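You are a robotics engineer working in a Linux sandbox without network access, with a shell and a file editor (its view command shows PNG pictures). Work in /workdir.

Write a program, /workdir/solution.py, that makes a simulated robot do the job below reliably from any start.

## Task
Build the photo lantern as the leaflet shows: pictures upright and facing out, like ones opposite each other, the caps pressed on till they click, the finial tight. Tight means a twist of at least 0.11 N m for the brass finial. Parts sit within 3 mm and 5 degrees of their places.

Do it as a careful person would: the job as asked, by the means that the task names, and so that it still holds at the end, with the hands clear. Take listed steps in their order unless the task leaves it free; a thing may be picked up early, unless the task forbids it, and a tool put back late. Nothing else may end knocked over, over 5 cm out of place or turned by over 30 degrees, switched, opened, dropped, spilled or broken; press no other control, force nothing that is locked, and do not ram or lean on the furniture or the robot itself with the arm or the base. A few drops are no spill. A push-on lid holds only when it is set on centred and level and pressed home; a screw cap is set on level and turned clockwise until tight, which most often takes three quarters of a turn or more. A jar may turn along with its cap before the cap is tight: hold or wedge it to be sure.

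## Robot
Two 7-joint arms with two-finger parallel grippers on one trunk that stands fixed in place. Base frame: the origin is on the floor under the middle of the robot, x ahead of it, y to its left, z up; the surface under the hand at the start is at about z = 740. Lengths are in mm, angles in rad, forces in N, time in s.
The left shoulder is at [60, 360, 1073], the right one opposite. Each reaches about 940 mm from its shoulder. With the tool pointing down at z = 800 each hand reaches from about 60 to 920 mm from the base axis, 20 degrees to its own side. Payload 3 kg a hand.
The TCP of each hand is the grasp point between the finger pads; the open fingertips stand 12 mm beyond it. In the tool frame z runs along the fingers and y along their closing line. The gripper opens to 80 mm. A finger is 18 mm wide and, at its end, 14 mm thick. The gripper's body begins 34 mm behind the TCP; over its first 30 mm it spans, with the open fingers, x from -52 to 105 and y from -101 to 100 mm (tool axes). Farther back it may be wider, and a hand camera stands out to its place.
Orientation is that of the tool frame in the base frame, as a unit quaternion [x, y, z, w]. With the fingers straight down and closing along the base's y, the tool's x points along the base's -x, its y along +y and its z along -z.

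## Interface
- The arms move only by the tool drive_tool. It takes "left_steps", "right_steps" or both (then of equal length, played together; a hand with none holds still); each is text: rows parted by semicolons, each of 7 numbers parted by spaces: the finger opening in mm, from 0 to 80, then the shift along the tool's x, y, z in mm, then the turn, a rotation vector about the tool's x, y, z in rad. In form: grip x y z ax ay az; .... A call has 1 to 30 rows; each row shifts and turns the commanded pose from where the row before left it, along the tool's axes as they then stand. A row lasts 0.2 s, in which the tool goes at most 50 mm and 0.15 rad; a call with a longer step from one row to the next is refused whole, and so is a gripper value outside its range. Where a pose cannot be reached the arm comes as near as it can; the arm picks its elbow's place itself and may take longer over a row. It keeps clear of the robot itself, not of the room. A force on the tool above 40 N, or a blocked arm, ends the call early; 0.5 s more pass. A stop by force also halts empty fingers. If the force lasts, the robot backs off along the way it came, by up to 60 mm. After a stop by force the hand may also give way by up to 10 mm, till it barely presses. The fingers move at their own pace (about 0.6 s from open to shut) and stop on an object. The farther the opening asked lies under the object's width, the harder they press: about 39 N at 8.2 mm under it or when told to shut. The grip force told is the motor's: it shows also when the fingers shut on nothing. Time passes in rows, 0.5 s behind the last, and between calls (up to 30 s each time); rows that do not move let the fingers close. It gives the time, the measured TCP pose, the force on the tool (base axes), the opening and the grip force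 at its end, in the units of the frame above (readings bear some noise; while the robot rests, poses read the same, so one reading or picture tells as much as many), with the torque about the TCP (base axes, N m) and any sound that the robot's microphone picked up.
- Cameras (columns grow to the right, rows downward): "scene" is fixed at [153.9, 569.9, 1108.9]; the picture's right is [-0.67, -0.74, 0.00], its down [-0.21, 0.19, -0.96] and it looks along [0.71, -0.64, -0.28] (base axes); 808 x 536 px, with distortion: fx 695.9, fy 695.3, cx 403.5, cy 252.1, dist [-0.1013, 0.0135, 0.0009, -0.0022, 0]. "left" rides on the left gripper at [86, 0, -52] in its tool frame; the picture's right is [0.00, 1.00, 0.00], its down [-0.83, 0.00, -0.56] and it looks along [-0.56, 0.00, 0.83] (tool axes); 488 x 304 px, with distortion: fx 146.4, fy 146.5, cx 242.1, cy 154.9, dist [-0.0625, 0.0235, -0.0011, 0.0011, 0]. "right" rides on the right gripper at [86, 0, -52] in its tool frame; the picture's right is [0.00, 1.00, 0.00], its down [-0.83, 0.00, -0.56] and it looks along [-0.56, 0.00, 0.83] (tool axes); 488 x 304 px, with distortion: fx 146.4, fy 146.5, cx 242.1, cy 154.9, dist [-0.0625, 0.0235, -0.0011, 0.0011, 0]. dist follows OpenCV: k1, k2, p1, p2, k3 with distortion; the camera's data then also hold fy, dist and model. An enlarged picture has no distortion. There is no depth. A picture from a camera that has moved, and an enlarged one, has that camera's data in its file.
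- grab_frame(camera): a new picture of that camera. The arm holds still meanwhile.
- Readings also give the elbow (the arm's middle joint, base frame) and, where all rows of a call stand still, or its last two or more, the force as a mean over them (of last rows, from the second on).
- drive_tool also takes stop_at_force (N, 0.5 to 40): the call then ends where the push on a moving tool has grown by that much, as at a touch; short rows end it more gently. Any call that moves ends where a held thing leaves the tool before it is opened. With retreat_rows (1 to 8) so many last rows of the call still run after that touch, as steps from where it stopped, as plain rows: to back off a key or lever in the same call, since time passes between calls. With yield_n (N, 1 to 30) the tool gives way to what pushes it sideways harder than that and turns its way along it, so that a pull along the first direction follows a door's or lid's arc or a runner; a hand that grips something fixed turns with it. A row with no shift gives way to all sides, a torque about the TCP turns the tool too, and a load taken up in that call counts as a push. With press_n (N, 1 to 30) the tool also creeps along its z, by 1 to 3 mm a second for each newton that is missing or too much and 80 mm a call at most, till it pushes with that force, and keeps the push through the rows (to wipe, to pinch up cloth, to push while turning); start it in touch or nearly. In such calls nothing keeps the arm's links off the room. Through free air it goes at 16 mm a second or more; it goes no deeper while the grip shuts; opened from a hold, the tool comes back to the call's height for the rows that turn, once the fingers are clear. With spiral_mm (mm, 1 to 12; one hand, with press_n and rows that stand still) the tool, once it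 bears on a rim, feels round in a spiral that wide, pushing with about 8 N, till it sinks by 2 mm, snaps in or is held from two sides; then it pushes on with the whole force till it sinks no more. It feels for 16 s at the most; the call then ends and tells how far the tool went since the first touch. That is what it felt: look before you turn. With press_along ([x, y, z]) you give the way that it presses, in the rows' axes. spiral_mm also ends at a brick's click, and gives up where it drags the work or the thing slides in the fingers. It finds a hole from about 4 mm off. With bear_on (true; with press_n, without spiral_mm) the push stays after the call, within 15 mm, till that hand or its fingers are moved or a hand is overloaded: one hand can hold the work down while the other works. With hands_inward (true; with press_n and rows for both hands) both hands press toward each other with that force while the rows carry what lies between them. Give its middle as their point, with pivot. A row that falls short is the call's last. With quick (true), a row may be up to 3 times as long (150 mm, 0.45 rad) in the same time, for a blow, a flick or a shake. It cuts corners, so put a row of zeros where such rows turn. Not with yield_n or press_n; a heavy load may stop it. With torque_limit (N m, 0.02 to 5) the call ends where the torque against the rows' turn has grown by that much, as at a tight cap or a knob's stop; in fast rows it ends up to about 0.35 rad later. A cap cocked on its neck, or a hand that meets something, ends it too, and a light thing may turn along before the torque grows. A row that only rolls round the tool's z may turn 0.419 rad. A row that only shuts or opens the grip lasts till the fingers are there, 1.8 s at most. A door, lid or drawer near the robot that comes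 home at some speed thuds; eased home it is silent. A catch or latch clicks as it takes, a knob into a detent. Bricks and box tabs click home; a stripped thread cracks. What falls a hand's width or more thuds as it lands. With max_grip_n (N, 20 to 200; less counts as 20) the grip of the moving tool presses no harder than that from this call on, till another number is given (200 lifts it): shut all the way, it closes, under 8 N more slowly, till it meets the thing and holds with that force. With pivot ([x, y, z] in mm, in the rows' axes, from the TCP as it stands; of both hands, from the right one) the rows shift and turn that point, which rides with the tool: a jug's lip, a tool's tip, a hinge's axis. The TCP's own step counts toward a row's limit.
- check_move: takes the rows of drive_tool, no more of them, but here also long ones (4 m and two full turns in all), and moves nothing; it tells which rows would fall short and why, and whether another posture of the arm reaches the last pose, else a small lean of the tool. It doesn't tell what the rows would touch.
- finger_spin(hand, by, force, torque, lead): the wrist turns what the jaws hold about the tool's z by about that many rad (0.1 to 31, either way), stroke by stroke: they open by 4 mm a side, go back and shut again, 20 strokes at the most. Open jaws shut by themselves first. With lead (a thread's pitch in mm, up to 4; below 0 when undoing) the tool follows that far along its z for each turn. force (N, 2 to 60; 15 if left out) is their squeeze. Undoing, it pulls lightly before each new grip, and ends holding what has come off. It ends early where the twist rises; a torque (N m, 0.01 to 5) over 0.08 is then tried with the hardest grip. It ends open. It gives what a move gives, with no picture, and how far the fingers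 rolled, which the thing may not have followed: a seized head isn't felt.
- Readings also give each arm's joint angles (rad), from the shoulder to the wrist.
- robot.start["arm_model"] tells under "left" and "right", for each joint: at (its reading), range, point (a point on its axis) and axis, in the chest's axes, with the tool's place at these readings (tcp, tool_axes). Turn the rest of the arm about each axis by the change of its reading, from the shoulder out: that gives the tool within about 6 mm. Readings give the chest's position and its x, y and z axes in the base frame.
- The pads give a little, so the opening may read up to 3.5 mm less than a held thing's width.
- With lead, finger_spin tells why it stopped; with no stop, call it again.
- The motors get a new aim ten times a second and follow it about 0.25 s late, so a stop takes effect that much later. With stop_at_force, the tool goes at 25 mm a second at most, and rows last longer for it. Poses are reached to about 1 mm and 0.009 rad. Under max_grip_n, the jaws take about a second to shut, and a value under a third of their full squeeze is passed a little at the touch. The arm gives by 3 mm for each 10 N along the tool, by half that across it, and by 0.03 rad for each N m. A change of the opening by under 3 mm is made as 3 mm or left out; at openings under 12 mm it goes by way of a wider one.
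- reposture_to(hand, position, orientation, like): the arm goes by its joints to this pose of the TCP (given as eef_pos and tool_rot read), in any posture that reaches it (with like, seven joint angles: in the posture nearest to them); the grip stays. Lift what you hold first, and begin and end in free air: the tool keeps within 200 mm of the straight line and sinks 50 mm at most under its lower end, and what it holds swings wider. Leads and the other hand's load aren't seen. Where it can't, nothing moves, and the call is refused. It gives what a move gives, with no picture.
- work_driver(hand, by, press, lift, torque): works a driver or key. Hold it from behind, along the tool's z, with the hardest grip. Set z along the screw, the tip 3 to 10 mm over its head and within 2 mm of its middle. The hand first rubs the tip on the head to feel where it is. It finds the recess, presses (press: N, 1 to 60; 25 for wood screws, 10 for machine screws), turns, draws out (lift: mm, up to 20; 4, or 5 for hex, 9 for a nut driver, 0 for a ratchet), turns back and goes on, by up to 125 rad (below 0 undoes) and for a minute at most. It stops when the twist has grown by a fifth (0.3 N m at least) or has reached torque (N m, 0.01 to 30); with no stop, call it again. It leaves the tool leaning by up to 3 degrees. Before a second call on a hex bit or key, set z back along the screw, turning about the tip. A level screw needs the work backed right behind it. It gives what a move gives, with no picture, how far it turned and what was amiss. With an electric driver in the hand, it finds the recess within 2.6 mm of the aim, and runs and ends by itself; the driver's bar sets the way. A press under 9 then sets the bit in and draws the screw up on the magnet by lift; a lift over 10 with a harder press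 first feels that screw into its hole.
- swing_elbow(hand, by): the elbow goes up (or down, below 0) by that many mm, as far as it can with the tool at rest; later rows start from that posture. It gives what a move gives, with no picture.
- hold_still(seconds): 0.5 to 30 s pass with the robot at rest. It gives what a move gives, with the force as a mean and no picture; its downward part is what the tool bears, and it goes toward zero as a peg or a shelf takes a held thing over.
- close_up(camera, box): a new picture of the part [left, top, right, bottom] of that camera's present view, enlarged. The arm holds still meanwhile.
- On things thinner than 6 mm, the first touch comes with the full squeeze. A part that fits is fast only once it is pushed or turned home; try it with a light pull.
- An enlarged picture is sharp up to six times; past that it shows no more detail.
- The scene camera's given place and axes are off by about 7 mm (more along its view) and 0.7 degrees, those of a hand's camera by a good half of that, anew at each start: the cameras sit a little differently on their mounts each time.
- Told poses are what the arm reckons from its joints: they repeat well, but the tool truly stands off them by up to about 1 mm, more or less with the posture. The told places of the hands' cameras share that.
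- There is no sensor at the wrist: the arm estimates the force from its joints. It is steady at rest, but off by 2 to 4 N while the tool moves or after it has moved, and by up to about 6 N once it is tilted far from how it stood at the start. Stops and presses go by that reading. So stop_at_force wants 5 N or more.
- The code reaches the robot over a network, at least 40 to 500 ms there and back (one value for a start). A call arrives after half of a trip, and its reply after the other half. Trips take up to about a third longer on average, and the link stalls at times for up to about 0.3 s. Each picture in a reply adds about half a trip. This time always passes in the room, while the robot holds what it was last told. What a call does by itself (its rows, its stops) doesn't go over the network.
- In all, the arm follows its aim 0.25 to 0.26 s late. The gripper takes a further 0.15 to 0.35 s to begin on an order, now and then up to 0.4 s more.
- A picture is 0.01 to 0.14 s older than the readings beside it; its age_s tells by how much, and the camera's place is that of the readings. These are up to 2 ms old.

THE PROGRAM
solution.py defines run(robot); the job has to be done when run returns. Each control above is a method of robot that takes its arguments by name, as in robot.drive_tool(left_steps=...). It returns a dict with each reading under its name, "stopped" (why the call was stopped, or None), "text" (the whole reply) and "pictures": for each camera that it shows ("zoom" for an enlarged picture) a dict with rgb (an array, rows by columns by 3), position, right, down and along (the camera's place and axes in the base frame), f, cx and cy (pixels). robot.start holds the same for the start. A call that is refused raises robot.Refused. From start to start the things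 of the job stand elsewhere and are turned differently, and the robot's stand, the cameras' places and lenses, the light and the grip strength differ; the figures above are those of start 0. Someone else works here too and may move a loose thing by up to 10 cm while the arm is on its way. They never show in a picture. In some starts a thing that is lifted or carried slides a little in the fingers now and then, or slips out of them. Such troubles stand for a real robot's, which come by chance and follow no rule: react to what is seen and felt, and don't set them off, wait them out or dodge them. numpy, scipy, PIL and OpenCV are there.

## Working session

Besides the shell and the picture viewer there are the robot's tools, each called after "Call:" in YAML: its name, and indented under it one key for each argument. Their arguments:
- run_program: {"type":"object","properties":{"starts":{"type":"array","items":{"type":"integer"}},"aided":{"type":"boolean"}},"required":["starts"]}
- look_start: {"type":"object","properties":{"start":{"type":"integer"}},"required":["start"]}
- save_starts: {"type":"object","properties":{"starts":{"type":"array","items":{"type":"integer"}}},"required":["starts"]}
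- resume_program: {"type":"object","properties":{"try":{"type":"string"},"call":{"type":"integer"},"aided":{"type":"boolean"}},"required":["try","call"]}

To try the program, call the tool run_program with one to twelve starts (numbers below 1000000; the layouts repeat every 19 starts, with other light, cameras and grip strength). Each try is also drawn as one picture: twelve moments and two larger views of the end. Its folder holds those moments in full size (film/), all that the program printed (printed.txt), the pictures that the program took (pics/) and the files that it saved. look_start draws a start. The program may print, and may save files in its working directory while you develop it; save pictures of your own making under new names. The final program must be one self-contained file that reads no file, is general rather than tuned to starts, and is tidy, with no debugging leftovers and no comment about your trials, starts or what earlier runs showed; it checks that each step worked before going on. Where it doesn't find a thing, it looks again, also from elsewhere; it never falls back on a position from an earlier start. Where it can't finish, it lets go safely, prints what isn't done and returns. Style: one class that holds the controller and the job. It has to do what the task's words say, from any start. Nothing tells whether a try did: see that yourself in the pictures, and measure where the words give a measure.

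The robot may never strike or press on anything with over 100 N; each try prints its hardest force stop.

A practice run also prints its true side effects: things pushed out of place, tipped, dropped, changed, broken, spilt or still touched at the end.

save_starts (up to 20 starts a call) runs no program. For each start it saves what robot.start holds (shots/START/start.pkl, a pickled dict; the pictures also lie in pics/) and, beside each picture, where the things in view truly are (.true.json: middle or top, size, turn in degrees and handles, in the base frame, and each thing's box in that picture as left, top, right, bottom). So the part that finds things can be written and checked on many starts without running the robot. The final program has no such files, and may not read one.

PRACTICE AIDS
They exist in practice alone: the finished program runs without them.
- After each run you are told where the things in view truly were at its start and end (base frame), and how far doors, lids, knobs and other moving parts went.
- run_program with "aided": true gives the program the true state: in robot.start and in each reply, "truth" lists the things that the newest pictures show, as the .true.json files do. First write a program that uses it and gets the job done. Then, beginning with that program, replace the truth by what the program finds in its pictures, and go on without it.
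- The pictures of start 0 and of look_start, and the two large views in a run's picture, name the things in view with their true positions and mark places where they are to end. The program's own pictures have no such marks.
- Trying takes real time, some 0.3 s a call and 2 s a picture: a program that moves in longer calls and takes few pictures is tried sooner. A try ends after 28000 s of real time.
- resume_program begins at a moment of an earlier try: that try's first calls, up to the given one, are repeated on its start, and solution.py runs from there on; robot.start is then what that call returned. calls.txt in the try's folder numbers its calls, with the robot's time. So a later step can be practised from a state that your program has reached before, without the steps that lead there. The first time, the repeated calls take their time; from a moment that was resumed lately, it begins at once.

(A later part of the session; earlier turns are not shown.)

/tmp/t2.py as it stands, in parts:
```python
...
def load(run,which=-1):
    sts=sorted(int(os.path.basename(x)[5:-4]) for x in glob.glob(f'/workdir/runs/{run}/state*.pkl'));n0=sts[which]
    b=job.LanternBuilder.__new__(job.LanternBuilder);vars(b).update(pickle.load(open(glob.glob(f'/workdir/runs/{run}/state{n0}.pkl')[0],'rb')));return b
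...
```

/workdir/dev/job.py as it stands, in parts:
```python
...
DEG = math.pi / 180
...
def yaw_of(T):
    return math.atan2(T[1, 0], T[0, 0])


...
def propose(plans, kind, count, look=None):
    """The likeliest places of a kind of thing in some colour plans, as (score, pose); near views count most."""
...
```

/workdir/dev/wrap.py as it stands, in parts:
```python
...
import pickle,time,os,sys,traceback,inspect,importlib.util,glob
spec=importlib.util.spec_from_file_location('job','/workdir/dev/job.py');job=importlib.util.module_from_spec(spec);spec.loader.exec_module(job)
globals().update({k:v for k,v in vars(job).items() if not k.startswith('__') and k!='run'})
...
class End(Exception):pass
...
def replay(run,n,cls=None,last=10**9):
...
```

View /tmp/a.png

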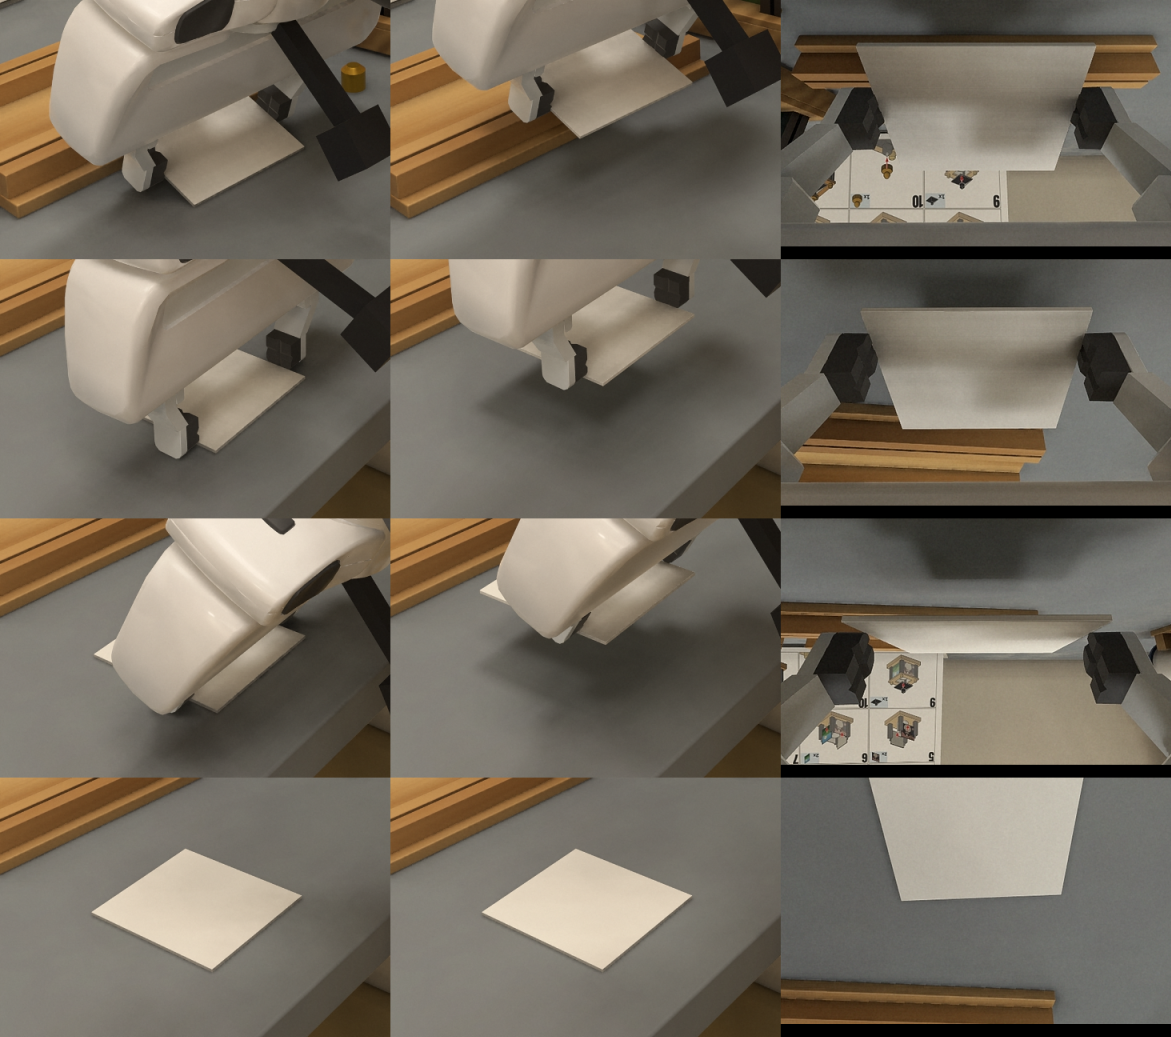

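```bash
cd /workdir/runs; grep "^#619\|^#621" 031_start15/log.txt | cut -c100-700; grep -B1 "TEXT left hand out" 031_start15/log.txt | cut -c1-200 | head; cat ../dev/kin.py; python3 - <<'E'
import pickle,glob
s=pickle.load(open(sorted(glob.glob('/workdir/shots/*/start.pkl'))[0],'rb'))
for k,v in s['arm_model']['left'].items():print(k,v)
print(s['arm_model']['right']['range'],s['arm_model']['right']['axis'],s['arm_model']['right']['point'])
E
```

```text
and out of reach, approached as far as the arm can': 'row 1 (row 1: joint 6 at its end (1 is at the shoulder); short by 38.0 mm and 0.0 rad)'}
 q2.56,0.33  {'left hand out of reach, approached as far as the arm can': 'row 28 (row 28: joint 6 at its end (1 is at the shoulder); short by 3.0 mm and 0.0 rad)'}
#573 t672.4 l raise_elbow<travel<lay n1 {'by': 100} p[629.3,270.0,898.8] F[0.2,0.2,0.5] Mz-0.03 w78.0/19.1 q2.12,0.05  {'left hand out of reach, approached as far as the arm can': 'row 1'}
    TEXT left hand out of reach, approached as far as the arm can: row 1
--
#580 t683.4 l raise_elbow<travel<pick n1 {'by': 100} p[615.0,270.1,899.0] F[-0.7,0.7,-0.5] Mz0.1 w80.1/0.1 q2.17,0.05  {'left hand out of reach, approached as far as the arm can': 'row 1'}
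    TEXT left hand out of reach, approached as far as the arm can: row 1
--
#593 t699.5 l raise_elbow<travel<lay n1 {'by': 100} p[616.1,269.4,898.9] F[0.6,0.5,0.7] Mz0.11 w78.0/19.3 q2.17,0.06  {'left hand out of reach, approached as far as the arm can': 'row 1'}
    TEXT left hand out of reach, approached as far as the arm can: row 1
--
#616 t735.3 l raise_elbow<travel<pick n1 {'by': 100} p[615.2,270.4,940.4] F[-3.7,1.0,-1.1] Mz-0.29 w80.1/0.1 q2.59,0.26  {'left hand out of reach, approached as far as the arm can': 'row 1'}
import numpy as np, pickle
from scipy.spatial.transform import Rotation as Ro
class Kin:
    def __init__(s,m,chest=(0,0,1073)):
        s.q0=np.array(m['at']);s.rng=np.array(m['range']);s.P=np.array(m['point'])+chest
        s.A=np.array(m['axis']);s.A/=np.linalg.norm(s.A,axis=1)[:,None]
        s.t=np.array(m['tcp'])+chest;s.R=Ro.from_matrix(np.array(m['tool_axes']).T).as_matrix()
    def fk(s,q):
        R=np.eye(3);t=np.zeros(3);ax=[];pt=[]
        for i in range(7):
            a=R@s.A[i];p=R@s.P[i]+t;ax.append(a);pt.append(p)
            Q=Ro.from_rotvec(a*(q[i]-s.q0[i])).as_matrix()
            R=Q@R;t=Q@(t-p)+p
        return R@s.t+t,R@s.R,np.array(ax),np.array(pt)
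    def ik(s,p,R,q):
        q=np.array(q,float)
        for it in range(150):
            t,Rr,ax,pt=s.fk(q)
            e=np.r_[p-t,300*Ro.from_matrix(R@Rr.T).as_rotvec()]
            if np.linalg.norm(e)<0.2:break
            J=np.vstack([np.cross(ax,t-pt).T,300*ax.T])
            dq=J.T@np.linalg.solve(J@J.T+100*np.eye(6),e)
            dq*=min(1,0.25/abs(dq).max())
            q=np.clip(q+dq,s.rng[:,0],s.rng[:,1])
        return q,np.linalg.norm(e)
def ori(yaw,tilt):
    # yaw deg about z from default; tilt>0: fingers point away from the camera side
    return Ro.from_euler('z',yaw,degrees=True).as_matrix()@np.diag([-1.,1,-1])@Ro.from_euler('y',-tilt,degrees=True).as_matrix()
if __name__=='__main__':
    d=pickle.load(open('/workdir/shots/0/start.pkl','rb'))
    k=Kin(d['arm_model']['right'])
    print(ori(0,20)[:,2])
    for name,p in [('post far',(906,-63,835)),('post',(868,-92,835)),('post',(857,-4,835)),('post up',(906,-63,900)),('rod',(817,-43,950)),('rod',(817,-43,840)),('base',(766,2,770)),('base',(766,45,940)),('rodL',(811,53,950)),('rodLn',(715,50,950))]:
        out=[]
        for tilt in range(0,61,5):
            q,e=k.ik(np.array(p,float),ori(0,tilt),k.q0)
            out.append(f'{q[3]:.2f}' if e<1 else f'-{e:.0f}-')
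        print(name,p,' '.join(out))
at [0.18413, -0.20263, 0.10612, 2.2424, 0.02391, 1.10095, 0.27681]
range [[-2.86234, 2.86234], [-1.72788, 1.72788], [-2.86234, 2.86234], [0.10472, 3.03687], [-2.86234, 2.86234], [-0.57596, 3.12414], [-3.64774, 2.07694]]
point [[60.0, 360.0, 0.0], [60.0, 360.0, 0.0], [-2.5, 371.6, 309.5], [74.9, 348.3, 326.0], [439.6, 242.5, 225.7], [439.6, 242.5, 225.7], [524.2, 218.5, 118.7]]
axis [[0.0, 0.0, -1.0], [0.183, 0.9831, 0.0], [0.1978, -0.0368, -0.9795], [0.284, 0.9586, 0.0213], [-0.8576, 0.244, 0.4529], [0.2736, 0.9618, -0.0001], [0.0001, 0.0001, 1.0]]
slides [False, False, False, False, False, False, False]
tcp [524.2, 218.4, 18.7]
tool_axes [[-1.0, 0.0003, 0.0001], [0.0003, 1.0, -0.0001], [-0.0001, -0.0001, -1.0]]
[[-2.86234, 2.86234], [-1.72788, 1.72788], [-2.86234, 2.86234], [0.10472, 3.03687], [-2.86234, 2.86234], [-0.57596, 3.12414], [-3.64774, 2.07694]] [[0.0, 0.0, 1.0], [-0.1844, 0.9828, 0.0], [-0.0271, -0.0051, 0.9996], [-0.2598, 0.9657, -0.0021], [0.8276, 0.2215, -0.5158], [-0.2585, 0.966, 0.0001], [0.0002, 0.0002, -1.0]] [[60.0, -360.0, 0.0], [60.0, -360.0, 0.0], [51.4, -361.6, 315.9], [131.1, -340.2, 318.1], [489.9, -243.9, 190.7], [489.9, -243.9, 190.7], [574.9, -221.1, 83.8]]
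```

```bash
cd /workdir/dev; grep "base?" ../runs/029_start102/log.txt | sed -n '8,24p' | tr '\n' ';'; ls ../runs/029_start102/state*; cat > /tmp/fb.py <<'E'
import sys;sys.path.insert(0,'/workdir/dev')
from wrap import *
class D(Dev):
    def survey(s,*a):
        p=super().survey(*a);d={k:v for k,v in vars(s).items() if k!='robot'};pickle.dump((p,d),open('/tmp/fb.pkl','wb'));raise End()
replay('029_start102',312,D)
p,d=pickle.load(open('/tmp/fb.pkl','rb'))
for s,T in propose(p,'base',8):print(round(s,2),T[:2,3],yaw_of(T)/DEG)
cv2.imwrite('/tmp/a.png',np.hstack([(np.dstack([q.maps['dark'],q.maps['seen']*.3,q.maps['wood']])*255)[::-1,::-1] for q in p]))
E
python3 /tmp/fb.py
```

```text
  base? 0.04 [1009.27  -73.75];  base? 0.14 [ 858.1  -188.63];  base? 0.15 [729.32  47.32];  base? 0.23 [800.71 237.08];  base? 0.40 [1015.59  -80.95];  base? 0.20 [1002.91  -26.02];  base? 0.18 [742.78  55.69];  base? 0.16 [729.14  48.05];  base? 0.48 [795.44 321.2 ];  base? 0.36 [803.81 231.61];  base? 0.29 [1000.18  -44.39];  base? 0.14 [737.73  41.31];  base? 0.20 [729.33  51.06];  base? 0.07 [1018.92  -47.89];  base? 0.23 [792.93 234.06];  base? 0.00 [ 674.89 -261.41];  base? 0.20 [772.04 341.04];../runs/029_start102/state116.pkl
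../runs/029_start102/state157.pkl
../runs/029_start102/state201.pkl
../runs/029_start102/state240.pkl
../runs/029_start102/state277.pkl
../runs/029_start102/state312.pkl
../runs/029_start102/state81.pkl
END 
0.72 [794. 234.] 14.999999999999998
0.72 [1016.  -80.] 14.999999999999998
0.67 [1004.  -22.] 9.0
0.65 [738.  56.] 14.999999999999998
0.65 [782. 302.] 3.0
0.63 [ 678. -256.] -3.0
0.55 [770. 354.] 9.0
0.53 [ 712. -160.] 14.999999999999998[ WARN:0@129.931] global loadsave.cpp:1063 imwrite_ Unsupported depth image for selected encoder is fallbacked to CV_8U.
```

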